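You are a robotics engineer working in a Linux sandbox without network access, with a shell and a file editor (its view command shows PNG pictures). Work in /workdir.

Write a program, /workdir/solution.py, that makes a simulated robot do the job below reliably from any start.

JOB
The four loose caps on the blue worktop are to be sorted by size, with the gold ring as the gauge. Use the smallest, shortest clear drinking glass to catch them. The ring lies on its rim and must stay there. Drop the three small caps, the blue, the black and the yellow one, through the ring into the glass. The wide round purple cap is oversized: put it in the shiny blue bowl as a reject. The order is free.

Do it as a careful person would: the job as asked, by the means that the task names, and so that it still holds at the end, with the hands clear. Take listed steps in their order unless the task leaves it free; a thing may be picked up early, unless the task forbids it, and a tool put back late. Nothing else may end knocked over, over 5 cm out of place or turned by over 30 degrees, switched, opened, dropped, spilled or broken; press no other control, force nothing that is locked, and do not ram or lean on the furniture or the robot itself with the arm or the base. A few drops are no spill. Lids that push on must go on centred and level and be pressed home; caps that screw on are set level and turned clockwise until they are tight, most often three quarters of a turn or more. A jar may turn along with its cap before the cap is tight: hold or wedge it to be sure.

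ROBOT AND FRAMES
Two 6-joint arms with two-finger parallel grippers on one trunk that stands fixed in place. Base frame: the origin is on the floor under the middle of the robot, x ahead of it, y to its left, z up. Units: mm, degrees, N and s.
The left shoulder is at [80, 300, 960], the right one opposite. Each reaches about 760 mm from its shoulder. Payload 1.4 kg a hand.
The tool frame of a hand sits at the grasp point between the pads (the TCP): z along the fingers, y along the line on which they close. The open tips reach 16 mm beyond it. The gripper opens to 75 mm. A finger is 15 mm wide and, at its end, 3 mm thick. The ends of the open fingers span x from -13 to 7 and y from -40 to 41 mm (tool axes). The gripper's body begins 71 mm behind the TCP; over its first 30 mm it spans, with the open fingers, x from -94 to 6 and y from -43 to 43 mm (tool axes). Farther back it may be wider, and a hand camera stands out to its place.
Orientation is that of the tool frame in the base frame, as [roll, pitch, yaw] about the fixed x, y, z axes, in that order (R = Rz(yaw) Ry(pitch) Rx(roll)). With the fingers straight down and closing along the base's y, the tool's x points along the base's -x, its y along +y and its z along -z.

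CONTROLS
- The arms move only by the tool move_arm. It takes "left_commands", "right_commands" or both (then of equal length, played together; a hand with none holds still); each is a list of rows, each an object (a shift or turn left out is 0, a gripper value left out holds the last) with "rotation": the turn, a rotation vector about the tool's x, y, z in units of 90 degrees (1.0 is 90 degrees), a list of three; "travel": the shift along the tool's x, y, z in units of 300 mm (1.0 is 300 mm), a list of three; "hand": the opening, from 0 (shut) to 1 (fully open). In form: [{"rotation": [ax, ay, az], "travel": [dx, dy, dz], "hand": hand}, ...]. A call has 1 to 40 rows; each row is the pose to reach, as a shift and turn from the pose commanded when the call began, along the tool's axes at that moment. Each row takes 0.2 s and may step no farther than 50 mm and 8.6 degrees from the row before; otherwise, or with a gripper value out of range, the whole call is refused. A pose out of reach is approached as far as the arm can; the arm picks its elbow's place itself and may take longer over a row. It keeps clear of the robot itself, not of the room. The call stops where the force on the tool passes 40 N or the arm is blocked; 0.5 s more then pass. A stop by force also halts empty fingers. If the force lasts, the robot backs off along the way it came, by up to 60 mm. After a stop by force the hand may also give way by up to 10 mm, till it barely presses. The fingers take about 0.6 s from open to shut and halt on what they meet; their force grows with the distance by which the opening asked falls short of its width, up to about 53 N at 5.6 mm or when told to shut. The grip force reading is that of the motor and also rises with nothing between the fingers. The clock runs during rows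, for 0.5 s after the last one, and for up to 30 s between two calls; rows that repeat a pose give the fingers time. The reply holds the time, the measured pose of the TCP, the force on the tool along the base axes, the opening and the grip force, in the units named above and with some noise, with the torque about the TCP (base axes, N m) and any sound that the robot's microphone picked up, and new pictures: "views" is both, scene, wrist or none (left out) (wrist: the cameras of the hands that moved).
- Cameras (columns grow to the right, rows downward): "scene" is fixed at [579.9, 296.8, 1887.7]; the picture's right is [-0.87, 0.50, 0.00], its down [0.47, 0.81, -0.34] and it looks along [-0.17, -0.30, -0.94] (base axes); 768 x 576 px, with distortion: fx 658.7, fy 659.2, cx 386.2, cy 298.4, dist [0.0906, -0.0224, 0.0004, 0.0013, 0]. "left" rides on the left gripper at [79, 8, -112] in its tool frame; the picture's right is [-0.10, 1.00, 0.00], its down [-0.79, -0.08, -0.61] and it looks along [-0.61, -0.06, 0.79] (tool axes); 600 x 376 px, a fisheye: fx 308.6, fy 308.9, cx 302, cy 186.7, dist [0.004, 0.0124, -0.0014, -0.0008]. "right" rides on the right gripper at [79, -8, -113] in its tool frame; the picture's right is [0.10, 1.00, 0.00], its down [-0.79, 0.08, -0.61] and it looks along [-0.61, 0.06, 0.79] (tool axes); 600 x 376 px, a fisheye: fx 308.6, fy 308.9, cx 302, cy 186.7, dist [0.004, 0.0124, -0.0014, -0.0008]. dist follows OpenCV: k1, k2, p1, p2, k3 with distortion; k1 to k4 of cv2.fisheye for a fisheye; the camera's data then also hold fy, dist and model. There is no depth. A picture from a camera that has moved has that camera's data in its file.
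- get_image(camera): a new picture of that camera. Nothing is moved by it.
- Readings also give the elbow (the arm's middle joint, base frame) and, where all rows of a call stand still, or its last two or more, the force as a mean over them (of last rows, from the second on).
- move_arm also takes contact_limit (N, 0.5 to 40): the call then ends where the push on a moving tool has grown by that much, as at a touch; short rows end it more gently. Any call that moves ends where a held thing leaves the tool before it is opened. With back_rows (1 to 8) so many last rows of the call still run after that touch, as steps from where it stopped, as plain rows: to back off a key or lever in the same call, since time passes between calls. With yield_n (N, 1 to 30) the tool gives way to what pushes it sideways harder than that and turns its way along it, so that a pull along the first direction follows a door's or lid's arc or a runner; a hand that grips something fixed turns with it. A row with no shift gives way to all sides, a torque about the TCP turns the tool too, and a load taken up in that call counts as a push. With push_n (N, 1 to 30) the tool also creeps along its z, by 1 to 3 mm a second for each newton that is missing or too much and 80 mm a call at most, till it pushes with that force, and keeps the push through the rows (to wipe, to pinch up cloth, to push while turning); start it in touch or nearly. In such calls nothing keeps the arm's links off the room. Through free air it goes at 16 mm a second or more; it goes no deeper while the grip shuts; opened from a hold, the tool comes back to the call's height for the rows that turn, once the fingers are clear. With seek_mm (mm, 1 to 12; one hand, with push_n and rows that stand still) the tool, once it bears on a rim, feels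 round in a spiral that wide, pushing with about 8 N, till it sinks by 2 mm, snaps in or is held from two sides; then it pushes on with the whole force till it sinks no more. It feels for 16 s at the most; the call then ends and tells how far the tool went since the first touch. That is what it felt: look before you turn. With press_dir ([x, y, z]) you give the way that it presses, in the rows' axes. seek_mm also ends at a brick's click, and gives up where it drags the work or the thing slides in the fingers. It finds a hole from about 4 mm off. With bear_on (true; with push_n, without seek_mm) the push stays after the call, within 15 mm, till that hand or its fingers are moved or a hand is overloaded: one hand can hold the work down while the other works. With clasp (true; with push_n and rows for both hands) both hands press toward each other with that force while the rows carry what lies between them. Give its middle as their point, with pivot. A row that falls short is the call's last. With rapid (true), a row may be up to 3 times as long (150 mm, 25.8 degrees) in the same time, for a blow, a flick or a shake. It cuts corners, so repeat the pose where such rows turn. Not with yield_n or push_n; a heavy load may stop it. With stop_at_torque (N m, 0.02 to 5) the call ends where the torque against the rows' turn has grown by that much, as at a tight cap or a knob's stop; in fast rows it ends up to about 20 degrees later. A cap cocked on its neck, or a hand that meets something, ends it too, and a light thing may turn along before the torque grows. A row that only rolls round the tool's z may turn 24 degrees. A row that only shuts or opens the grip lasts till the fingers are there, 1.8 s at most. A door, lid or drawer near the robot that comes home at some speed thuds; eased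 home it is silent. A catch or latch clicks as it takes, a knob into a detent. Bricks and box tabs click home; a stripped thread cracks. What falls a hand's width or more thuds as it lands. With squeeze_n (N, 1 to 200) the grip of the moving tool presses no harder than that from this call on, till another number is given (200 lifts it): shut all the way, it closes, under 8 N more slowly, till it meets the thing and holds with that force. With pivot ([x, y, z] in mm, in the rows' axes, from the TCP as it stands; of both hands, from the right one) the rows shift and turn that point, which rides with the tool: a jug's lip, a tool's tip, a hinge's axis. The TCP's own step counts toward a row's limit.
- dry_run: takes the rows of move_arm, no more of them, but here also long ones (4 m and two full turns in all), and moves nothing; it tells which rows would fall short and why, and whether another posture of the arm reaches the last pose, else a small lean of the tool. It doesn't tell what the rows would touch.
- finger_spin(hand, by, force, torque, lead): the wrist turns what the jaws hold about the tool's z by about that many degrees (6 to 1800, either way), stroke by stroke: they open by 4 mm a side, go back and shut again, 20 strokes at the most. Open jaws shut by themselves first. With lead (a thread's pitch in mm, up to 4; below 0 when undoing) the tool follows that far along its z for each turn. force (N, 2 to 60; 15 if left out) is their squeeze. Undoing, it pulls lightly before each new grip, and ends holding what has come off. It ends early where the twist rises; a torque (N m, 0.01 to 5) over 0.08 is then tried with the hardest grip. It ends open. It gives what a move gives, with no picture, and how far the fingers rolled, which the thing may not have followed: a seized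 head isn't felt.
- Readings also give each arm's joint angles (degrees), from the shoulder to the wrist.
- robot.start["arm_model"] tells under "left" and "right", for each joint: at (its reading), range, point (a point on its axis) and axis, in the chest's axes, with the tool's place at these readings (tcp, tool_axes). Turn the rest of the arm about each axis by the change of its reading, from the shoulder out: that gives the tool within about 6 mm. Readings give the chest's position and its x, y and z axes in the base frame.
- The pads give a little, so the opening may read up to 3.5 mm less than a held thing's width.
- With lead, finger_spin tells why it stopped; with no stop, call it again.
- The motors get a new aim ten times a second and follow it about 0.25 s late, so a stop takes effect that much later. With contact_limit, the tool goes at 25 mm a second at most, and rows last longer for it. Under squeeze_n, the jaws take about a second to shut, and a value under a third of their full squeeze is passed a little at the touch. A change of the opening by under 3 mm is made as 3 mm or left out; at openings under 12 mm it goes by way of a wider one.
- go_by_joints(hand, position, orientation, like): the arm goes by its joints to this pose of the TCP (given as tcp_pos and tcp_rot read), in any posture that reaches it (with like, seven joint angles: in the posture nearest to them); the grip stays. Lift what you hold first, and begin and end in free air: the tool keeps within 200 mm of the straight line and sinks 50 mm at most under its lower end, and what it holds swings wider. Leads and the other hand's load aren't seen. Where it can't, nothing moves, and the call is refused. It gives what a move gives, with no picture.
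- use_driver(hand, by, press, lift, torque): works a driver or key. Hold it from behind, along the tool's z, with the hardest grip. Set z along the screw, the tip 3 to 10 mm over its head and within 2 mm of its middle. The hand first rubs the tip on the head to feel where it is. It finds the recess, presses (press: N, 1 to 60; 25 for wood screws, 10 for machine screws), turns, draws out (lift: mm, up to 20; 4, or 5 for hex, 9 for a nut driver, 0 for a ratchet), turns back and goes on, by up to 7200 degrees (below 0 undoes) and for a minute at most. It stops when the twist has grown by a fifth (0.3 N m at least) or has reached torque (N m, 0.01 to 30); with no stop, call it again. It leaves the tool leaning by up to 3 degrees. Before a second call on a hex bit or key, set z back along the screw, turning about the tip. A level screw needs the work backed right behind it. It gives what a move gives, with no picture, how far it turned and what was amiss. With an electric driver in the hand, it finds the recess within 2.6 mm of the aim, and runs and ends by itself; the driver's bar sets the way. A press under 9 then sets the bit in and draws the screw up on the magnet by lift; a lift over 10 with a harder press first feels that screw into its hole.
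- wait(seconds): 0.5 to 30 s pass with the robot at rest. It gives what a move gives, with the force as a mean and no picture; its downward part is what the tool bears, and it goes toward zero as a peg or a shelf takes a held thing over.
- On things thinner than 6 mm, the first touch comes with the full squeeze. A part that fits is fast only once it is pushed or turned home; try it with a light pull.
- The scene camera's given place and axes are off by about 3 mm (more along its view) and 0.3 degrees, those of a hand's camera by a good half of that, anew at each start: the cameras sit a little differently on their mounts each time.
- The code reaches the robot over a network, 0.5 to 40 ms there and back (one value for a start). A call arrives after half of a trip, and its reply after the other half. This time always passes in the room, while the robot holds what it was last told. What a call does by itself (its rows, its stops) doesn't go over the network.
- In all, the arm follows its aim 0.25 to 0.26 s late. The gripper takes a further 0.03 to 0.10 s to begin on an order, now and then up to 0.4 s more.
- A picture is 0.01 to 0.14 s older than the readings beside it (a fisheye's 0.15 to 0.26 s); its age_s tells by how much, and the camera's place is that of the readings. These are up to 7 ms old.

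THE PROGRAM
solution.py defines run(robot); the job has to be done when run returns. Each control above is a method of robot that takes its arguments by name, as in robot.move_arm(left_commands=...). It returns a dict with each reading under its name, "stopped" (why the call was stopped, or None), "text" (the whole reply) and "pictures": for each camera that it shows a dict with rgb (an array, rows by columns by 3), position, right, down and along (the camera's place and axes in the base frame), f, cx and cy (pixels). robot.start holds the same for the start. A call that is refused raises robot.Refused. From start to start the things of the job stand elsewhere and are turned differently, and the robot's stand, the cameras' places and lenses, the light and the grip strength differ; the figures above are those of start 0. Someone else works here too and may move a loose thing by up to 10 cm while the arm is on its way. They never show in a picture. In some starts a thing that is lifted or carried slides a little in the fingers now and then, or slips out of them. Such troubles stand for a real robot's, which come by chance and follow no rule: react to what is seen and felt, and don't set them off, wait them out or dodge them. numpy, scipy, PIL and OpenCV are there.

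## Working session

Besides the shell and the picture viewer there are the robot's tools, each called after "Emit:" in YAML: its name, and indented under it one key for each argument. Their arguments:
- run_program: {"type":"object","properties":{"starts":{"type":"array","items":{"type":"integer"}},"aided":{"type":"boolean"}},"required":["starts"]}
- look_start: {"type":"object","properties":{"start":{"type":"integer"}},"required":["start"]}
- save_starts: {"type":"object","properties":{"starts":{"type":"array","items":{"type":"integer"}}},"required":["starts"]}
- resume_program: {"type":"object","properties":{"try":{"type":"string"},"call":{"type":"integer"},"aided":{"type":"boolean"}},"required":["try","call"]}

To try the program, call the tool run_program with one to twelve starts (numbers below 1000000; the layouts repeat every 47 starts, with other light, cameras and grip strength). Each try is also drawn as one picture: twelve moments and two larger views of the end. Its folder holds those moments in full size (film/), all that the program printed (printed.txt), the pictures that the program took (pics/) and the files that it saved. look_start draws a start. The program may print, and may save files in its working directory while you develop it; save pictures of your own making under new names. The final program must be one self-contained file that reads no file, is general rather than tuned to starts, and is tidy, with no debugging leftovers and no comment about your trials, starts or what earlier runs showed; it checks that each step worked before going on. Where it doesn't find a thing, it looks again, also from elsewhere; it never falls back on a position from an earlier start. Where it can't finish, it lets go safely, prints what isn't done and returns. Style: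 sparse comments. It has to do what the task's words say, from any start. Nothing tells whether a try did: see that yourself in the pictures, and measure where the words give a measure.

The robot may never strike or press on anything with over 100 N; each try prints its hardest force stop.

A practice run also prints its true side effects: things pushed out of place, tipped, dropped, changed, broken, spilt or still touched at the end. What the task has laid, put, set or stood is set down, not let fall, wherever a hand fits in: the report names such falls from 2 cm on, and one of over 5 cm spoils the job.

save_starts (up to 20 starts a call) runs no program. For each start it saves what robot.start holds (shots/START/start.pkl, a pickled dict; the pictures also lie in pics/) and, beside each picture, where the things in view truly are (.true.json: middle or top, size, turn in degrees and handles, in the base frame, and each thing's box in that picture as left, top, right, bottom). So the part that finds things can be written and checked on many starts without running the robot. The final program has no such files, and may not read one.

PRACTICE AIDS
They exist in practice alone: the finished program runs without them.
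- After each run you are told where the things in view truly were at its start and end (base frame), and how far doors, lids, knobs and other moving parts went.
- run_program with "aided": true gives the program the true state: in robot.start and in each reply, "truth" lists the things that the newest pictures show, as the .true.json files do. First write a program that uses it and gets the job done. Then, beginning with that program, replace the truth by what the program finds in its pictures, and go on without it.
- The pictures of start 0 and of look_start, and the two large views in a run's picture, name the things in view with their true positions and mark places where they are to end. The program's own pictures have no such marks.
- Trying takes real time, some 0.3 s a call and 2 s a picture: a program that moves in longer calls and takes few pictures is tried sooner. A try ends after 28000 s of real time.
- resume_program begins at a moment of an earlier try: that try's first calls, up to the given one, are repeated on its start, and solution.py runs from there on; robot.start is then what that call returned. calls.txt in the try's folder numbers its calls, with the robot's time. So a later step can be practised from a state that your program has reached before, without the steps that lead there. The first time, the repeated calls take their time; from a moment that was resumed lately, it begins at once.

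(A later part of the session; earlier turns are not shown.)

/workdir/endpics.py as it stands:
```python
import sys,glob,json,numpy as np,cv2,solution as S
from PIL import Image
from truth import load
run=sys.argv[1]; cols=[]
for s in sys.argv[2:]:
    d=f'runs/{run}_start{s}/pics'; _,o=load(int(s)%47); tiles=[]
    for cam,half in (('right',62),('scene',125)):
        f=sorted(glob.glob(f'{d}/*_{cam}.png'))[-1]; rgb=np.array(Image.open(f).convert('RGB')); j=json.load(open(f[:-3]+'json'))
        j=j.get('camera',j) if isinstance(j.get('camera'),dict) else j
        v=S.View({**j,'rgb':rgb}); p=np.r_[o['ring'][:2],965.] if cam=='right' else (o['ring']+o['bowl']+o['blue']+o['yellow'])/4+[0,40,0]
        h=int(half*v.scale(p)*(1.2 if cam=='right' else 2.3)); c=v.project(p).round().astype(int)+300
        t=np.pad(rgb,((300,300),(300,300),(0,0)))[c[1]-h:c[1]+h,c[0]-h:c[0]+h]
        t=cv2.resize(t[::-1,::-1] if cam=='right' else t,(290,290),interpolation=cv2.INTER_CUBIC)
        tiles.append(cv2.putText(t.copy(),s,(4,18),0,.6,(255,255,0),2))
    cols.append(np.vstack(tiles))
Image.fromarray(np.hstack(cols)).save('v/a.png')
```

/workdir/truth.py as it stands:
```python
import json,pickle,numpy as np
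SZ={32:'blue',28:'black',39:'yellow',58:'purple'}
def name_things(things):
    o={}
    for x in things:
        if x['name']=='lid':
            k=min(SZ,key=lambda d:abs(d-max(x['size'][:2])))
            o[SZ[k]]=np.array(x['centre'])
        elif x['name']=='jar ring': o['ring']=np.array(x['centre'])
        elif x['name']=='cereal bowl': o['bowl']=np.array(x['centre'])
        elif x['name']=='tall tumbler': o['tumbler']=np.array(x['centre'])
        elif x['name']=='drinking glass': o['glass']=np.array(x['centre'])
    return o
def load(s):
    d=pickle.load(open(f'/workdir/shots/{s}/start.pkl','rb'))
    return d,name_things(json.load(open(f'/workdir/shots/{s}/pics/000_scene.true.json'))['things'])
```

Emit:
run_program:
  starts: [18802,18808,18809,18812,18813,18818,18821,18830,18837,18838,18839,18845]

```text
start 18802: the program ran to its end; ended at 186 s after 115 calls; force stops 0; side effects: none; picture: runs/033_start18802/film.png
truly, at the start (base frame, mm): lid middle [690.0, -140.0, 923.0], turned -180.0 degrees; glass top [627.0, -14.0, 921.0], turned 61.0 degrees; lid middle [610.0, -150.0, 923.0], turned -180.0 degrees; lid middle [640.0, -220.0, 923.0], turned -180.0 degrees; lid middle [600.0, 90.0, 934.0], turned -180.0 degrees; breakfast bowl top [684.0, 232.0, 920.0], turned 109.0 degrees; jar ring middle [627.0, -14.0, 1012.0], turned 61.0 degrees; cereal bowl middle [684.0, 232.0, 942.0], turned 109.0 degrees; jar gripper middle [670.0, -452.0, 927.0], turned -120.0 degrees; tall tumbler middle [700.0, -350.0, 994.0], turned -180.0 degrees; blue leaflet middle [730.0, 428.0, 914.0], its own corners [[900.0, 491.0, 914.0], [560.0, 490.0, 914.0], [560.0, 366.0, 914.0], [900.0, 366.0, 914.0]], 100% lying open; cross screwdriver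 middle [600.0, -610.0, 929.0], turned -96.0 degrees; drinking glass middle [627.0, -14.0, 959.0], turned 61.0 degrees; stapler arm middle [786.0, 425.0, 957.0], turned to -0.0 degrees (shut 0.0, open 6.0); narrow drawer middle [763.0, -461.0, 764.0], slid to 0.0 (shut 0.0, open 354.0); snack box middle [830.0, -342.0, 934.0], turned 180.0 degrees
truly, at the end (base frame, mm): glass top [627.0, -14.0, 921.0], turned 61.0 degrees; lid middle [633.0, -11.0, 966.0], turned -168.0 degrees; lid middle [683.0, 232.0, 940.0], turned -164.0 degrees; breakfast bowl top [684.0, 232.0, 920.0], turned 109.0 degrees; jar ring middle [627.0, -14.0, 1012.0], turned 61.0 degrees; tall tumbler middle [700.0, -350.0, 994.0], turned -180.0 degrees; jar gripper middle [670.0, -452.0, 927.0], turned -120.0 degrees; cereal bowl middle [684.0, 232.0, 942.0], turned 109.0 degrees; cross screwdriver middle [600.0, -610.0, 929.0], turned -96.0 degrees
truly, parts that move: stapler arm turns from 0 (shut) to 6 (open) degrees: -0 at the start, -0 to -0 on the way, -0 at the end; narrow drawer slides from 0 (shut) to 354 (open) mm: 0 at the start, 0 to 0 on the way, 0 at the end; air fryer heat dial turns from 0 (shut) to 270 (open) degrees: 0 at the start, 0 to 0 on the way, 0 at the end; wide drawer slides from 0 (shut) to 354 (open) mm: 0 at the start, 0 to 0 on the way, 0 at the end; air fryer basket slides from 0 (shut) to 180 (open) mm: 0 at the start, 0 to 0 on the way, 0 at the end; coffee maker filter lid turns from 0 (shut) to 95 (open) degrees: -0 at the start, -0 to -0 on the way, -0 at the end; coffee maker pod lid turns from 0 (shut) to 95 (open) degrees: -0 at the start, -0 to -0 on the way, -0 at the end
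All four caps are sorted.

start 18808: the program ran to its end; ended at 193 s after 102 calls; force stops 0; side effects: none; picture: runs/033_start18808/film.png
truly, at the start (base frame, mm): lid middle [590.0, -190.0, 923.0], turned -180.0 degrees; glass top [509.0, -123.0, 921.0], turned -177.0 degrees; lid middle [510.0, -200.0, 923.0], turned -180.0 degrees; lid middle [540.0, -270.0, 923.0], turned -180.0 degrees; lid middle [500.0, 40.0, 934.0], turned -180.0 degrees; breakfast bowl top [528.0, 179.0, 920.0], turned 79.0 degrees; jar ring middle [509.0, -123.0, 1012.0], turned -177.0 degrees; cereal bowl middle [528.0, 179.0, 942.0], turned 79.0 degrees; drinking glass middle [509.0, -123.0, 959.0], turned -177.0 degrees; tall tumbler middle [600.0, -400.0, 994.0], turned -180.0 degrees; jar gripper middle [570.0, -502.0, 927.0], turned -120.0 degrees; blue leaflet middle [630.0, 378.0, 914.0], its own corners [[800.0, 441.0, 914.0], [460.0, 440.0, 914.0], [460.0, 316.0, 914.0], [800.0, 316.0, 914.0]], 100% lying open; stapler arm middle [686.0, 375.0, 957.0], turned to -0.0 degrees (shut 0.0, open 6.0); cross screwdriver middle [500.0, -660.0, 929.0], turned -96.0 degrees; wide drawer middle [661.0, -119.0, 761.0], slid to 0.0 (shut 0.0, open 354.0); stapler middle [700.0, 375.0, 935.0], turned -90.0 degrees
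truly, at the end (base frame, mm): lid middle [509.0, -122.0, 948.0], turned 154.0 degrees; glass top [509.0, -123.0, 921.0], turned -177.0 degrees; lid middle [508.0, -122.0, 966.0], turned 149.0 degrees; lid middle [507.0, -123.0, 930.0], turned -162.0 degrees; lid middle [530.0, 177.0, 940.0], turned -170.0 degrees; breakfast bowl top [528.0, 179.0, 920.0], turned 79.0 degrees; jar ring middle [509.0, -123.0, 1012.0], turned -177.0 degrees; cereal bowl middle [528.0, 179.0, 942.0], turned 79.0 degrees; tall tumbler middle [600.0, -400.0, 994.0], turned -180.0 degrees; drinking glass middle [509.0, -123.0, 959.0], turned -177.0 degrees; jar gripper middle [570.0, -502.0, 927.0], turned -120.0 degrees; blue leaflet middle [630.0, 378.0, 914.0], its own corners [[800.0, 441.0, 914.0], [460.0, 440.0, 914.0], [460.0, 316.0, 914.0], [800.0, 316.0, 914.0]], 100% lying open; cross screwdriver middle [500.0, -660.0, 929.0], turned -96.0 degrees; stapler arm middle [686.0, 375.0, 957.0], turned to -0.0 degrees (shut 0.0, open 6.0)
truly, parts that move: stapler arm turns from 0 (shut) to 6 (open) degrees: -0 at the start, -0 to -0 on the way, -0 at the end; wide drawer slides from 0 (shut) to 354 (open) mm: 0 at the start, 0 to 0 on the way, 0 at the end; narrow drawer slides from 0 (shut) to 354 (open) mm: 0 at the start, 0 to 0 on the way, 0 at the end; coffee maker pod lid turns from 0 (shut) to 95 (open) degrees: -0 at the start, -0 to -0 on the way, -0 at the end; air fryer heat dial turns from 0 (shut) to 270 (open) degrees: 0 at the start, 0 to 0 on the way, 0 at the end; coffee maker filter lid turns from 0 (shut) to 95 (open) degrees: -0 at the start, -0 to -0 on the way, -0 at the end
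All four caps are sorted.

start 18809: the program ran to its end; ended at 175 s after 104 calls; force stops 0; side effects: none; picture: runs/033_start18809/film.png
truly, at the start (base frame, mm): lid middle [640.0, -190.0, 923.0], turned -180.0 degrees; glass top [660.0, 46.0, 921.0], turned 41.0 degrees; lid middle [560.0, -200.0, 923.0], turned -180.0 degrees; lid middle [590.0, -270.0, 923.0], turned -180.0 degrees; lid middle [550.0, 40.0, 934.0], turned -180.0 degrees; breakfast bowl top [577.0, 211.0, 920.0], turned -178.0 degrees; jar ring middle [660.0, 46.0, 1012.0], turned 41.0 degrees; cereal bowl middle [577.0, 211.0, 942.0], turned -178.0 degrees; tall tumbler middle [650.0, -400.0, 994.0], turned -180.0 degrees; blue leaflet middle [680.0, 378.0, 914.0], its own corners [[850.0, 441.0, 914.0], [510.0, 440.0, 914.0], [510.0, 316.0, 914.0], [850.0, 316.0, 914.0]], 100% lying open; jar gripper middle [620.0, -502.0, 927.0], turned -120.0 degrees; stapler arm middle [736.0, 375.0, 957.0], turned to -0.0 degrees (shut 0.0, open 6.0); drinking glass middle [660.0, 46.0, 959.0], turned 41.0 degrees; stapler middle [750.0, 375.0, 935.0], turned -90.0 degrees; cross screwdriver middle [550.0, -660.0, 929.0], turned -96.0 degrees; wide drawer middle [711.0, -119.0, 761.0], slid to 0.0 (shut 0.0, open 354.0)
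truly, at the end (base frame, mm): lid middle [666.0, 51.0, 948.0], turned -160.0 degrees; glass top [660.0, 46.0, 921.0], turned 41.0 degrees; lid middle [668.0, 51.0, 966.0], turned -157.0 degrees; lid middle [659.0, 48.0, 930.0], turned -155.0 degrees; lid middle [577.0, 214.0, 940.0], turned -164.0 degrees; breakfast bowl top [577.0, 211.0, 920.0], turned -178.0 degrees; jar ring middle [660.0, 46.0, 1012.0], turned 41.0 degrees; cereal bowl middle [577.0, 211.0, 942.0], turned -178.0 degrees; tall tumbler middle [650.0, -400.0, 994.0], turned -180.0 degrees; jar gripper middle [620.0, -502.0, 927.0], turned -120.0 degrees; blue leaflet middle [680.0, 378.0, 914.0], its own corners [[850.0, 441.0, 914.0], [510.0, 440.0, 914.0], [510.0, 316.0, 914.0], [850.0, 316.0, 914.0]], 100% lying open; cross screwdriver middle [550.0, -660.0, 929.0], turned -96.0 degrees
truly, parts that move: stapler arm turns from 0 (shut) to 6 (open) degrees: -0 at the start, -0 to -0 on the way, -0 at the end; wide drawer slides from 0 (shut) to 354 (open) mm: 0 at the start, 0 to 0 on the way, 0 at the end; narrow drawer slides from 0 (shut) to 354 (open) mm: 0 at the start, 0 to 0 on the way, 0 at the end; coffee maker pod lid turns from 0 (shut) to 95 (open) degrees: -0 at the start, -0 to -0 on the way, -0 at the end; air fryer heat dial turns from 0 (shut) to 270 (open) degrees: 0 at the start, 0 to 0 on the way, 0 at the end; coffee maker filter lid turns from 0 (shut) to 95 (open) degrees: -0 at the start, -0 to -0 on the way, -0 at the end
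All four caps are sorted.

start 18812: the program ran to its end; ended at 186 s after 112 calls; force stops 0; side effects: none; picture: runs/033_start18812/film.png
truly, at the start (base frame, mm): lid middle [590.0, -140.0, 923.0], turned -180.0 degrees; glass top [589.0, 68.0, 921.0], turned -76.0 degrees; lid middle [510.0, -150.0, 923.0], turned -180.0 degrees; lid middle [540.0, -220.0, 923.0], turned -180.0 degrees; lid middle [500.0, 90.0, 934.0], turned -180.0 degrees; breakfast bowl top [553.0, 245.0, 920.0], turned 68.0 degrees; jar ring middle [589.0, 68.0, 1012.0], turned -76.0 degrees; cereal bowl middle [553.0, 245.0, 942.0], turned 68.0 degrees; jar gripper middle [570.0, -452.0, 927.0], turned -120.0 degrees; tall tumbler middle [600.0, -350.0, 994.0], turned -180.0 degrees; blue leaflet middle [630.0, 428.0, 914.0], its own corners [[800.0, 491.0, 914.0], [460.0, 490.0, 914.0], [460.0, 366.0, 914.0], [800.0, 366.0, 914.0]], 100% lying open; cross screwdriver middle [500.0, -610.0, 929.0], turned -96.0 degrees; drinking glass middle [589.0, 68.0, 959.0], turned -76.0 degrees; stapler arm middle [686.0, 425.0, 957.0], turned to -0.0 degrees (shut 0.0, open 6.0); narrow drawer middle [663.0, -461.0, 764.0], slid to 0.0 (shut 0.0, open 354.0); snack box middle [730.0, -342.0, 934.0], turned 180.0 degrees
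truly, at the end (base frame, mm): lid middle [597.0, 76.0, 948.0], turned -155.0 degrees; glass top [589.0, 68.0, 921.0], turned -76.0 degrees; lid middle [577.0, 59.0, 953.0], turned 130.0 degrees; lid middle [549.0, 248.0, 940.0], turned -161.0 degrees; breakfast bowl top [553.0, 245.0, 920.0], turned 68.0 degrees; jar ring middle [589.0, 68.0, 1012.0], turned -76.0 degrees; cereal bowl middle [553.0, 245.0, 942.0], turned 68.0 degrees; tall tumbler middle [600.0, -350.0, 994.0], turned -180.0 degrees; jar gripper middle [570.0, -452.0, 927.0], turned -120.0 degrees; cross screwdriver middle [500.0, -610.0, 929.0], turned -96.0 degrees; blue leaflet middle [630.0, 428.0, 914.0], its own corners [[800.0, 491.0, 914.0], [460.0, 490.0, 914.0], [460.0, 366.0, 914.0], [800.0, 366.0, 914.0]], 100% lying open; drinking glass middle [589.0, 68.0, 959.0], turned -76.0 degrees; stapler arm middle [686.0, 425.0, 957.0], turned to -0.0 degrees (shut 0.0, open 6.0); air fryer heat dial middle [686.0, -494.0, 1189.0], turned to 0.0 degrees (shut 0.0, open 270.0)
truly, parts that move: stapler arm turns from 0 (shut) to 6 (open) degrees: -0 at the start, -0 to -0 on the way, -0 at the end; narrow drawer slides from 0 (shut) to 354 (open) mm: 0 at the start, 0 to 0 on the way, 0 at the end; wide drawer slides from 0 (shut) to 354 (open) mm: 0 at the start, 0 to 0 on the way, 0 at the end; coffee maker pod lid turns from 0 (shut) to 95 (open) degrees: -0 at the start, -0 to -0 on the way, -0 at the end; air fryer heat dial turns from 0 (shut) to 270 (open) degrees: 0 at the start, 0 to 0 on the way, 0 at the end; coffee maker filter lid turns from 0 (shut) to 95 (open) degrees: -0 at the start, -0 to -0 on the way, -0 at the end
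All four caps are sorted.

start 18813: the program ran to its end; ended at 189 s after 108 calls; force stops 0; side effects: none; picture: runs/033_start18813/film.png
truly, at the start (base frame, mm): lid middle [640.0, -140.0, 923.0], turned -180.0 degrees; glass top [524.0, -25.0, 921.0], turned -148.0 degrees; lid middle [560.0, -150.0, 923.0], turned -180.0 degrees; lid middle [590.0, -220.0, 923.0], turned -180.0 degrees; lid middle [550.0, 90.0, 934.0], turned -180.0 degrees; breakfast bowl top [698.0, 120.0, 920.0], turned 88.0 degrees; jar ring middle [524.0, -25.0, 1012.0], turned -148.0 degrees; jar gripper middle [620.0, -452.0, 927.0], turned -120.0 degrees; tall tumbler middle [650.0, -350.0, 994.0], turned -180.0 degrees; blue leaflet middle [680.0, 428.0, 914.0], its own corners [[850.0, 491.0, 914.0], [510.0, 490.0, 914.0], [510.0, 366.0, 914.0], [850.0, 366.0, 914.0]], 100% lying open; drinking glass middle [524.0, -25.0, 959.0], turned -148.0 degrees; cross screwdriver middle [550.0, -610.0, 929.0], turned -96.0 degrees; cereal bowl middle [698.0, 120.0, 942.0], turned 88.0 degrees; stapler arm middle [736.0, 425.0, 957.0], turned to -0.0 degrees (shut 0.0, open 6.0); narrow drawer middle [713.0, -461.0, 764.0], slid to 0.0 (shut 0.0, open 354.0); snack box middle [780.0, -342.0, 934.0], turned 180.0 degrees
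truly, at the end (base frame, mm): glass top [524.0, -25.0, 921.0], turned -148.0 degrees; lid middle [526.0, -26.0, 966.0], turned -166.0 degrees; lid middle [523.0, -27.0, 930.0], turned -157.0 degrees; lid middle [701.0, 118.0, 940.0], turned -169.0 degrees; breakfast bowl top [698.0, 120.0, 920.0], turned 89.0 degrees; jar ring middle [524.0, -25.0, 1012.0], turned -148.0 degrees; tall tumbler middle [650.0, -350.0, 994.0], turned -180.0 degrees; jar gripper middle [620.0, -452.0, 927.0], turned -120.0 degrees; cross screwdriver middle [550.0, -610.0, 929.0], turned -96.0 degrees; drinking glass middle [524.0, -25.0, 959.0], turned -148.0 degrees; blue leaflet middle [680.0, 428.0, 914.0], its own corners [[850.0, 491.0, 914.0], [510.0, 490.0, 914.0], [510.0, 366.0, 914.0], [850.0, 366.0, 914.0]], 100% lying open
truly, parts that move: stapler arm turns from 0 (shut) to 6 (open) degrees: -0 at the start, -0 to -0 on the way, -0 at the end; narrow drawer slides from 0 (shut) to 354 (open) mm: 0 at the start, 0 to 0 on the way, 0 at the end; wide drawer slides from 0 (shut) to 354 (open) mm: 0 at the start, 0 to 0 on the way, 0 at the end; air fryer heat dial turns from 0 (shut) to 270 (open) degrees: 0 at the start, 0 to 0 on the way, 0 at the end; coffee maker pod lid turns from 0 (shut) to 95 (open) degrees: -0 at the start, -0 to -0 on the way, -0 at the end; coffee maker filter lid turns from 0 (shut) to 95 (open) degrees: -0 at the start, -0 to -0 on the way, -0 at the end
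All four caps are sorted.

start 18818: the program ran to its end; ended at 184 s after 104 calls; force stops 0; side effects: none; picture: runs/033_start18818/film.png
truly, at the start (base frame, mm): lid middle [640.0, -190.0, 923.0], turned -180.0 degrees; glass top [645.0, 16.0, 921.0], turned -80.0 degrees; lid middle [560.0, -200.0, 923.0], turned -180.0 degrees; lid middle [590.0, -270.0, 923.0], turned -180.0 degrees; lid middle [550.0, 40.0, 934.0], turned -180.0 degrees; breakfast bowl top [554.0, 170.0, 920.0], turned -175.0 degrees; jar ring middle [645.0, 16.0, 1012.0], turned -80.0 degrees; cereal bowl middle [554.0, 170.0, 942.0], turned -175.0 degrees; tall tumbler middle [650.0, -400.0, 994.0], turned -180.0 degrees; blue leaflet middle [680.0, 378.0, 914.0], its own corners [[850.0, 441.0, 914.0], [510.0, 440.0, 914.0], [510.0, 316.0, 914.0], [850.0, 316.0, 914.0]], 100% lying open; jar gripper middle [620.0, -502.0, 927.0], turned -120.0 degrees; stapler arm middle [736.0, 375.0, 957.0], turned to -0.0 degrees (shut 0.0, open 6.0); stapler middle [750.0, 375.0, 935.0], turned -90.0 degrees; drinking glass middle [645.0, 16.0, 959.0], turned -80.0 degrees; cross screwdriver middle [550.0, -660.0, 929.0], turned -96.0 degrees; wide drawer middle [711.0, -119.0, 761.0], slid to 0.0 (shut 0.0, open 354.0)
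truly, at the end (base frame, mm): lid middle [655.0, 21.0, 948.0], turned -165.0 degrees; glass top [645.0, 16.0, 921.0], turned -80.0 degrees; lid middle [629.0, 15.0, 953.0], turned 81.0 degrees; lid middle [648.0, 17.0, 930.0], turned -149.0 degrees; lid middle [555.0, 170.0, 940.0], turned 154.0 degrees; breakfast bowl top [554.0, 170.0, 920.0], turned -175.0 degrees; jar ring middle [645.0, 16.0, 1012.0], turned -80.0 degrees; cereal bowl middle [554.0, 170.0, 942.0], turned -175.0 degrees; tall tumbler middle [650.0, -400.0, 994.0], turned -180.0 degrees; jar gripper middle [620.0, -502.0, 927.0], turned -120.0 degrees; blue leaflet middle [680.0, 378.0, 914.0], its own corners [[850.0, 441.0, 914.0], [510.0, 440.0, 914.0], [510.0, 316.0, 914.0], [850.0, 316.0, 914.0]], 100% lying open; cross screwdriver middle [550.0, -660.0, 929.0], turned -96.0 degrees
truly, parts that move: stapler arm turns from 0 (shut) to 6 (open) degrees: -0 at the start, -0 to -0 on the way, -0 at the end; wide drawer slides from 0 (shut) to 354 (open) mm: 0 at the start, 0 to 0 on the way, 0 at the end; narrow drawer slides from 0 (shut) to 354 (open) mm: 0 at the start, 0 to 0 on the way, 0 at the end; coffee maker pod lid turns from 0 (shut) to 95 (open) degrees: -0 at the start, -0 to -0 on the way, -0 at the end; coffee maker filter lid turns from 0 (shut) to 95 (open) degrees: -0 at the start, -0 to -0 on the way, -0 at the end; air fryer heat dial turns from 0 (shut) to 270 (open) degrees: 0 at the start, 0 to 0 on the way, 0 at the end
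All four caps are sorted.

start 18821: the program ran to its end; ended at 188 s after 106 calls; force stops 0; side effects: none; picture: runs/033_start18821/film.png
truly, at the start (base frame, mm): lid middle [640.0, -90.0, 923.0], turned -180.0 degrees; glass top [548.0, -30.0, 921.0], turned -10.0 degrees; lid middle [560.0, -100.0, 923.0], turned -180.0 degrees; lid middle [590.0, -170.0, 923.0], turned -180.0 degrees; lid middle [550.0, 140.0, 934.0], turned -180.0 degrees; breakfast bowl top [694.0, 185.0, 920.0], turned 89.0 degrees; jar ring middle [548.0, -30.0, 1012.0], turned -11.0 degrees; jar gripper middle [620.0, -402.0, 927.0], turned -120.0 degrees; tall tumbler middle [650.0, -300.0, 994.0], turned -180.0 degrees; cross screwdriver middle [550.0, -560.0, 929.0], turned -96.0 degrees; drinking glass middle [548.0, -30.0, 959.0], turned -10.0 degrees; cereal bowl middle [694.0, 185.0, 942.0], turned 89.0 degrees; blue leaflet middle [680.0, 478.0, 914.0], its own corners [[850.0, 541.0, 914.0], [510.0, 540.0, 914.0], [510.0, 416.0, 914.0], [850.0, 416.0, 914.0]], 100% lying open; narrow drawer middle [713.0, -411.0, 764.0], slid to 0.0 (shut 0.0, open 354.0); snack box middle [780.0, -292.0, 934.0], turned 180.0 degrees; stapler arm middle [736.0, 475.0, 957.0], turned to -0.0 degrees (shut 0.0, open 6.0)
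truly, at the end (base frame, mm): lid middle [545.0, -29.0, 948.0], turned 164.0 degrees; glass top [548.0, -30.0, 921.0], turned -10.0 degrees; lid middle [551.0, -43.0, 965.0], turned 131.0 degrees; lid middle [696.0, 183.0, 940.0], turned -171.0 degrees; breakfast bowl top [694.0, 185.0, 920.0], turned 89.0 degrees; jar ring middle [548.0, -30.0, 1012.0], turned -11.0 degrees; tall tumbler middle [650.0, -300.0, 994.0], turned -180.0 degrees; jar gripper middle [620.0, -402.0, 927.0], turned -120.0 degrees; cross screwdriver middle [550.0, -560.0, 929.0], turned -96.0 degrees; drinking glass middle [548.0, -30.0, 959.0], turned -10.0 degrees
truly, parts that move: narrow drawer slides from 0 (shut) to 354 (open) mm: 0 at the start, 0 to 0 on the way, 0 at the end; stapler arm turns from 0 (shut) to 6 (open) degrees: -0 at the start, -0 to -0 on the way, -0 at the end; wide drawer slides from 0 (shut) to 354 (open) mm: 0 at the start, 0 to 0 on the way, 0 at the end; air fryer heat dial turns from 0 (shut) to 270 (open) degrees: 0 at the start, 0 to 0 on the way, 0 at the end; coffee maker pod lid turns from 0 (shut) to 95 (open) degrees: -0 at the start, -0 to -0 on the way, -0 at the end; air fryer timer dial turns from 0 (shut) to 270 (open) degrees: 0 at the start, 0 to 0 on the way, 0 at the end; coffee maker filter lid turns from 0 (shut) to 95 (open) degrees: -0 at the start, -0 to -0 on the way, -0 at the end
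All four caps are sorted.

start 18830: the program ran to its end; ended at 173 s after 105 calls; force stops 0; side effects: none; picture: runs/033_start18830/film.png
truly, at the start (base frame, mm): lid middle [690.0, -190.0, 923.0], turned -180.0 degrees; glass top [634.0, -99.0, 921.0], turned -102.0 degrees; lid middle [610.0, -200.0, 923.0], turned -180.0 degrees; lid middle [640.0, -270.0, 923.0], turned -180.0 degrees; lid middle [600.0, 40.0, 934.0], turned -180.0 degrees; breakfast bowl top [761.0, 97.0, 920.0], turned 69.0 degrees; jar ring middle [634.0, -99.0, 1012.0], turned -102.0 degrees; drinking glass middle [634.0, -99.0, 959.0], turned -102.0 degrees; tall tumbler middle [700.0, -400.0, 994.0], turned -180.0 degrees; jar gripper middle [670.0, -502.0, 927.0], turned -120.0 degrees; blue leaflet middle [730.0, 378.0, 914.0], its own corners [[900.0, 441.0, 914.0], [560.0, 440.0, 914.0], [560.0, 316.0, 914.0], [900.0, 316.0, 914.0]], 100% lying open; stapler arm middle [786.0, 375.0, 957.0], turned to -0.0 degrees (shut 0.0, open 6.0); cross screwdriver middle [600.0, -660.0, 929.0], turned -96.0 degrees; cereal bowl middle [761.0, 97.0, 942.0], turned 69.0 degrees; wide drawer middle [761.0, -119.0, 761.0], slid to 0.0 (shut 0.0, open 354.0); stapler middle [800.0, 375.0, 935.0], turned -90.0 degrees
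truly, at the end (base frame, mm): lid middle [645.0, -96.0, 948.0], turned -178.0 degrees; glass top [634.0, -99.0, 921.0], turned -102.0 degrees; lid middle [619.0, -96.0, 953.0], turned -73.0 degrees; lid middle [636.0, -97.0, 930.0], turned -163.0 degrees; lid middle [760.0, 97.0, 940.0], turned -171.0 degrees; breakfast bowl top [761.0, 97.0, 920.0], turned 69.0 degrees; jar ring middle [634.0, -99.0, 1012.0], turned -102.0 degrees; tall tumbler middle [700.0, -400.0, 994.0], turned -180.0 degrees; drinking glass middle [634.0, -99.0, 959.0], turned -102.0 degrees; jar gripper middle [670.0, -502.0, 927.0], turned -120.0 degrees
truly, parts that move: stapler arm turns from 0 (shut) to 6 (open) degrees: -0 at the start, -0 to -0 on the way, -0 at the end; wide drawer slides from 0 (shut) to 354 (open) mm: 0 at the start, 0 to 0 on the way, 0 at the end; narrow drawer slides from 0 (shut) to 354 (open) mm: 0 at the start, 0 to 0 on the way, 0 at the end; coffee maker pod lid turns from 0 (shut) to 95 (open) degrees: -0 at the start, -0 to -0 on the way, -0 at the end; air fryer heat dial turns from 0 (shut) to 270 (open) degrees: 0 at the start, 0 to 0 on the way, 0 at the end; coffee maker filter lid turns from 0 (shut) to 95 (open) degrees: -0 at the start, -0 to -0 on the way, -0 at the end
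All four caps are sorted.

start 18837: the program ran to its end; ended at 192 s after 102 calls; force stops 0; side effects: none; picture: runs/033_start18837/film.png
truly, at the start (base frame, mm): lid middle [590.0, -190.0, 923.0], turned -180.0 degrees; glass top [537.0, -73.0, 921.0], turned 19.0 degrees; lid middle [510.0, -200.0, 923.0], turned -180.0 degrees; lid middle [540.0, -270.0, 923.0], turned -180.0 degrees; lid middle [500.0, 40.0, 934.0], turned -180.0 degrees; breakfast bowl top [523.0, 154.0, 920.0], turned -1.0 degrees; jar ring middle [537.0, -73.0, 1012.0], turned 19.0 degrees; cereal bowl middle [523.0, 154.0, 942.0], turned -1.0 degrees; tall tumbler middle [600.0, -400.0, 994.0], turned -180.0 degrees; drinking glass middle [537.0, -73.0, 959.0], turned 19.0 degrees; blue leaflet middle [630.0, 378.0, 914.0], its own corners [[800.0, 441.0, 914.0], [460.0, 440.0, 914.0], [460.0, 316.0, 914.0], [800.0, 316.0, 914.0]], 100% lying open; jar gripper middle [570.0, -502.0, 927.0], turned -120.0 degrees; stapler arm middle [686.0, 375.0, 957.0], turned to -0.0 degrees (shut 0.0, open 6.0); cross screwdriver middle [500.0, -660.0, 929.0], turned -96.0 degrees; wide drawer middle [661.0, -119.0, 761.0], slid to 0.0 (shut 0.0, open 354.0); stapler middle [700.0, 375.0, 935.0], turned -90.0 degrees
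truly, at the end (base frame, mm): lid middle [535.0, -76.0, 948.0], turned -166.0 degrees; glass top [537.0, -73.0, 921.0], turned 19.0 degrees; lid middle [536.0, -76.0, 966.0], turned -167.0 degrees; lid middle [536.0, -73.0, 930.0], turned -160.0 degrees; lid middle [524.0, 154.0, 940.0], turned 137.0 degrees; breakfast bowl top [523.0, 154.0, 920.0], turned -1.0 degrees; jar ring middle [537.0, -73.0, 1012.0], turned 19.0 degrees; cereal bowl middle [523.0, 154.0, 942.0], turned -1.0 degrees; tall tumbler middle [600.0, -400.0, 994.0], turned -180.0 degrees; jar gripper middle [570.0, -502.0, 927.0], turned -120.0 degrees; blue leaflet middle [630.0, 378.0, 914.0], its own corners [[800.0, 441.0, 914.0], [460.0, 440.0, 914.0], [460.0, 316.0, 914.0], [800.0, 316.0, 914.0]], 100% lying open; drinking glass middle [537.0, -73.0, 959.0], turned 19.0 degrees; cross screwdriver middle [500.0, -660.0, 929.0], turned -96.0 degrees; stapler arm middle [686.0, 375.0, 957.0], turned to -0.0 degrees (shut 0.0, open 6.0); air fryer heat dial middle [686.0, -544.0, 1189.0], turned to 0.0 degrees (shut 0.0, open 270.0)
truly, parts that move: stapler arm turns from 0 (shut) to 6 (open) degrees: -0 at the start, -0 to -0 on the way, -0 at the end; wide drawer slides from 0 (shut) to 354 (open) mm: 0 at the start, 0 to 0 on the way, 0 at the end; narrow drawer slides from 0 (shut) to 354 (open) mm: 0 at the start, 0 to 0 on the way, 0 at the end; coffee maker pod lid turns from 0 (shut) to 95 (open) degrees: -0 at the start, -0 to -0 on the way, -0 at the end; air fryer heat dial turns from 0 (shut) to 270 (open) degrees: 0 at the start, 0 to 0 on the way, 0 at the end; coffee maker filter lid turns from 0 (shut) to 95 (open) degrees: -0 at the start, -0 to -0 on the way, -0 at the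 end
All four caps are sorted.

start 18838: the program ran to its end; ended at 188 s after 110 calls; force stops 0; side effects: none; picture: runs/033_start18838/film.png
truly, at the start (base frame, mm): lid middle [640.0, -90.0, 923.0], turned -180.0 degrees; glass top [641.0, 73.0, 921.0], turned -32.0 degrees; lid middle [560.0, -100.0, 923.0], turned -180.0 degrees; lid middle [590.0, -170.0, 923.0], turned -180.0 degrees; lid middle [550.0, 140.0, 934.0], turned -180.0 degrees; breakfast bowl top [614.0, 328.0, 920.0], turned -79.0 degrees; jar ring middle [641.0, 73.0, 1012.0], turned -32.0 degrees; cereal bowl middle [614.0, 328.0, 942.0], turned -79.0 degrees; jar gripper middle [620.0, -402.0, 927.0], turned -120.0 degrees; tall tumbler middle [650.0, -300.0, 994.0], turned -180.0 degrees; cross screwdriver middle [550.0, -560.0, 929.0], turned -96.0 degrees; blue leaflet middle [680.0, 478.0, 914.0], its own corners [[850.0, 541.0, 914.0], [510.0, 540.0, 914.0], [510.0, 416.0, 914.0], [850.0, 416.0, 914.0]], 100% lying open; drinking glass middle [641.0, 73.0, 959.0], turned -32.0 degrees; narrow drawer middle [713.0, -411.0, 764.0], slid to 0.0 (shut 0.0, open 354.0); snack box middle [780.0, -292.0, 934.0], turned 180.0 degrees; stapler arm middle [736.0, 475.0, 957.0], turned to -0.0 degrees (shut 0.0, open 6.0)
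truly, at the end (base frame, mm): lid middle [645.0, 79.0, 948.0], turned -170.0 degrees; glass top [641.0, 73.0, 921.0], turned -32.0 degrees; lid middle [645.0, 81.0, 966.0], turned -171.0 degrees; lid middle [645.0, 75.0, 930.0], turned -148.0 degrees; lid middle [614.0, 331.0, 940.0], turned -153.0 degrees; breakfast bowl top [614.0, 328.0, 920.0], turned -79.0 degrees; jar ring middle [641.0, 73.0, 1012.0], turned -32.0 degrees; cereal bowl middle [614.0, 328.0, 942.0], turned -79.0 degrees; tall tumbler middle [650.0, -300.0, 994.0], turned -180.0 degrees; jar gripper middle [620.0, -402.0, 927.0], turned -120.0 degrees; cross screwdriver middle [550.0, -560.0, 929.0], turned -96.0 degrees; blue leaflet middle [680.0, 478.0, 914.0], its own corners [[850.0, 541.0, 914.0], [510.0, 540.0, 914.0], [510.0, 416.0, 914.0], [850.0, 416.0, 914.0]], 100% lying open
truly, parts that move: narrow drawer slides from 0 (shut) to 354 (open) mm: 0 at the start, 0 to 0 on the way, 0 at the end; stapler arm turns from 0 (shut) to 6 (open) degrees: -0 at the start, -0 to -0 on the way, -0 at the end; wide drawer slides from 0 (shut) to 354 (open) mm: 0 at the start, 0 to 0 on the way, 0 at the end; air fryer heat dial turns from 0 (shut) to 270 (open) degrees: 0 at the start, 0 to 0 on the way, 0 at the end; coffee maker pod lid turns from 0 (shut) to 95 (open) degrees: -0 at the start, -0 to -0 on the way, -0 at the end; coffee maker filter lid turns from 0 (shut) to 95 (open) degrees: -0 at the start, -0 to -0 on the way, -0 at the end
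All four caps are sorted.

start 18839: the program ran to its end; ended at 186 s after 109 calls; force stops 0; side effects: none; picture: runs/033_start18839/film.png
truly, at the start (base frame, mm): lid middle [640.0, -140.0, 923.0], turned -180.0 degrees; glass top [635.0, -34.0, 921.0], turned 114.0 degrees; lid middle [560.0, -150.0, 923.0], turned -180.0 degrees; lid middle [590.0, -220.0, 923.0], turned -180.0 degrees; lid middle [550.0, 90.0, 934.0], turned -180.0 degrees; breakfast bowl top [610.0, 233.0, 920.0], turned 164.0 degrees; jar ring middle [635.0, -34.0, 1012.0], turned 114.0 degrees; cereal bowl middle [610.0, 233.0, 942.0], turned 164.0 degrees; jar gripper middle [620.0, -452.0, 927.0], turned -120.0 degrees; tall tumbler middle [650.0, -350.0, 994.0], turned -180.0 degrees; blue leaflet middle [680.0, 428.0, 914.0], its own corners [[850.0, 491.0, 914.0], [510.0, 490.0, 914.0], [510.0, 366.0, 914.0], [850.0, 366.0, 914.0]], 100% lying open; cross screwdriver middle [550.0, -610.0, 929.0], turned -96.0 degrees; drinking glass middle [635.0, -34.0, 959.0], turned 114.0 degrees; stapler arm middle [736.0, 425.0, 957.0], turned to -0.0 degrees (shut 0.0, open 6.0); narrow drawer middle [713.0, -461.0, 764.0], slid to 0.0 (shut 0.0, open 354.0); snack box middle [780.0, -342.0, 934.0], turned 180.0 degrees
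truly, at the end (base frame, mm): lid middle [646.0, -31.0, 948.0], turned -168.0 degrees; glass top [635.0, -34.0, 921.0], turned 114.0 degrees; lid middle [620.0, -31.0, 953.0], turned 66.0 degrees; lid middle [638.0, -33.0, 930.0], turned -164.0 degrees; lid middle [610.0, 235.0, 940.0], turned -164.0 degrees; breakfast bowl top [610.0, 233.0, 920.0], turned 164.0 degrees; jar ring middle [635.0, -34.0, 1012.0], turned 114.0 degrees; cereal bowl middle [610.0, 233.0, 942.0], turned 164.0 degrees; tall tumbler middle [650.0, -350.0, 994.0], turned -180.0 degrees; jar gripper middle [620.0, -452.0, 927.0], turned -120.0 degrees; cross screwdriver middle [550.0, -610.0, 929.0], turned -96.0 degrees; blue leaflet middle [680.0, 428.0, 914.0], its own corners [[850.0, 491.0, 914.0], [510.0, 490.0, 914.0], [510.0, 366.0, 914.0], [850.0, 366.0, 914.0]], 100% lying open
truly, parts that move: stapler arm turns from 0 (shut) to 6 (open) degrees: -0 at the start, -0 to -0 on the way, -0 at the end; narrow drawer slides from 0 (shut) to 354 (open) mm: 0 at the start, 0 to 0 on the way, 0 at the end; wide drawer slides from 0 (shut) to 354 (open) mm: 0 at the start, 0 to 0 on the way, 0 at the end; coffee maker pod lid turns from 0 (shut) to 95 (open) degrees: -0 at the start, -0 to -0 on the way, -0 at the end; coffee maker filter lid turns from 0 (shut) to 95 (open) degrees: -0 at the start, -0 to -0 on the way, -0 at the end; air fryer heat dial turns from 0 (shut) to 270 (open) degrees: 0 at the start, 0 to 0 on the way, 0 at the end
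All four caps are sorted.

start 18845: the program ran to its end; ended at 190 s after 106 calls; force stops 0; side effects: none; picture: runs/033_start18845/film.png
truly, at the start (base frame, mm): lid middle [640.0, -140.0, 923.0], turned -180.0 degrees; glass top [516.0, -7.0, 921.0], turned 175.0 degrees; lid middle [560.0, -150.0, 923.0], turned -180.0 degrees; lid middle [590.0, -220.0, 923.0], turned -180.0 degrees; lid middle [550.0, 90.0, 934.0], turned -180.0 degrees; breakfast bowl top [580.0, 210.0, 920.0], turned 88.0 degrees; jar ring middle [516.0, -7.0, 1012.0], turned 175.0 degrees; cereal bowl middle [580.0, 210.0, 942.0], turned 88.0 degrees; jar gripper middle [620.0, -452.0, 927.0], turned -120.0 degrees; tall tumbler middle [650.0, -350.0, 994.0], turned -180.0 degrees; blue leaflet middle [680.0, 428.0, 914.0], its own corners [[850.0, 491.0, 914.0], [510.0, 490.0, 914.0], [510.0, 366.0, 914.0], [850.0, 366.0, 914.0]], 100% lying open; drinking glass middle [516.0, -7.0, 959.0], turned 175.0 degrees; cross screwdriver middle [550.0, -610.0, 929.0], turned -96.0 degrees; stapler arm middle [736.0, 425.0, 957.0], turned to -0.0 degrees (shut 0.0, open 6.0); narrow drawer middle [713.0, -461.0, 764.0], slid to 0.0 (shut 0.0, open 354.0); snack box middle [780.0, -342.0, 934.0], turned 180.0 degrees
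truly, at the end (base frame, mm): lid middle [516.0, -8.0, 948.0], turned -163.0 degrees; glass top [516.0, -7.0, 921.0], turned 175.0 degrees; lid middle [516.0, -7.0, 966.0], turned -164.0 degrees; lid middle [518.0, -7.0, 930.0], turned -156.0 degrees; lid middle [580.0, 210.0, 940.0], turned 177.0 degrees; breakfast bowl top [580.0, 210.0, 920.0], turned 88.0 degrees; jar ring middle [516.0, -7.0, 1012.0], turned 175.0 degrees; cereal bowl middle [580.0, 210.0, 942.0], turned 88.0 degrees; tall tumbler middle [650.0, -350.0, 994.0], turned -180.0 degrees; jar gripper middle [620.0, -452.0, 927.0], turned -120.0 degrees; cross screwdriver middle [550.0, -610.0, 929.0], turned -96.0 degrees; drinking glass middle [516.0, -7.0, 959.0], turned 175.0 degrees; blue leaflet middle [680.0, 428.0, 914.0], its own corners [[850.0, 491.0, 914.0], [510.0, 490.0, 914.0], [510.0, 366.0, 914.0], [850.0, 366.0, 914.0]], 100% lying open
truly, parts that move: stapler arm turns from 0 (shut) to 6 (open) degrees: -0 at the start, -0 to -0 on the way, -0 at the end; narrow drawer slides from 0 (shut) to 354 (open) mm: 0 at the start, 0 to 0 on the way, 0 at the end; wide drawer slides from 0 (shut) to 354 (open) mm: 0 at the start, 0 to 0 on the way, 0 at the end; coffee maker pod lid turns from 0 (shut) to 95 (open) degrees: -0 at the start, -0 to -0 on the way, -0 at the end; coffee maker filter lid turns from 0 (shut) to 95 (open) degrees: -0 at the start, -0 to -0 on the way, -0 at the end; air fryer heat dial turns from 0 (shut) to 270 (open) degrees: 0 at the start, 0 to 0 on the way, 0 at the end
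All four caps are sorted.
```

```bash
cd /workdir && python3 endpics.py 033 18802 18812 18813 18821 && cmp solution.py sol_final_033.py && echo same && cat runs/033_*/printed.txt | sort | uniq -c
```

```text
same
     12 All four caps are sorted.
```

View /workdir/v/a.png

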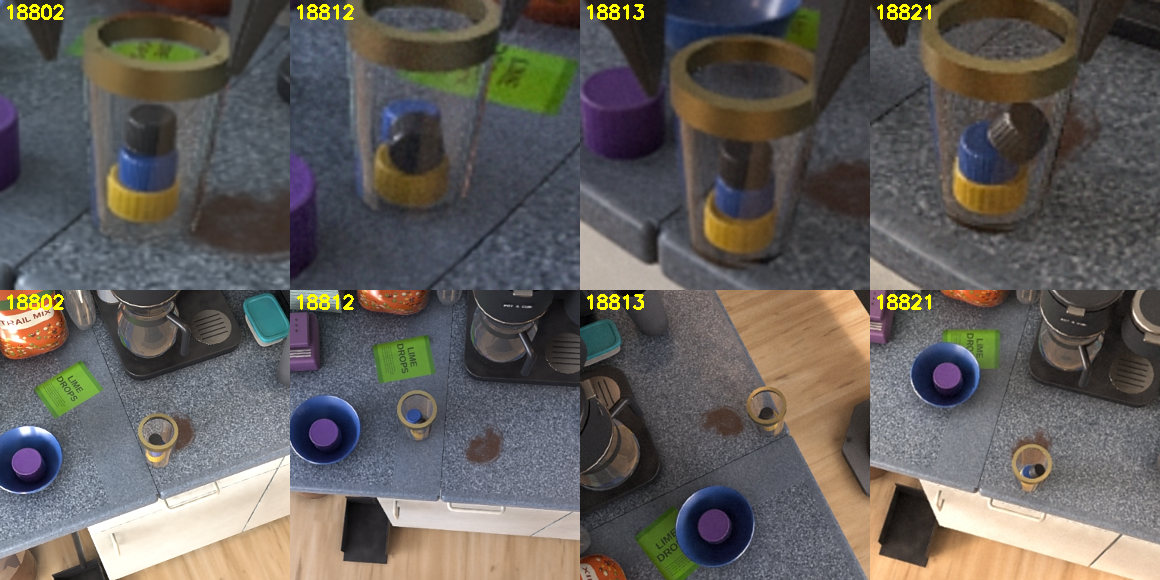

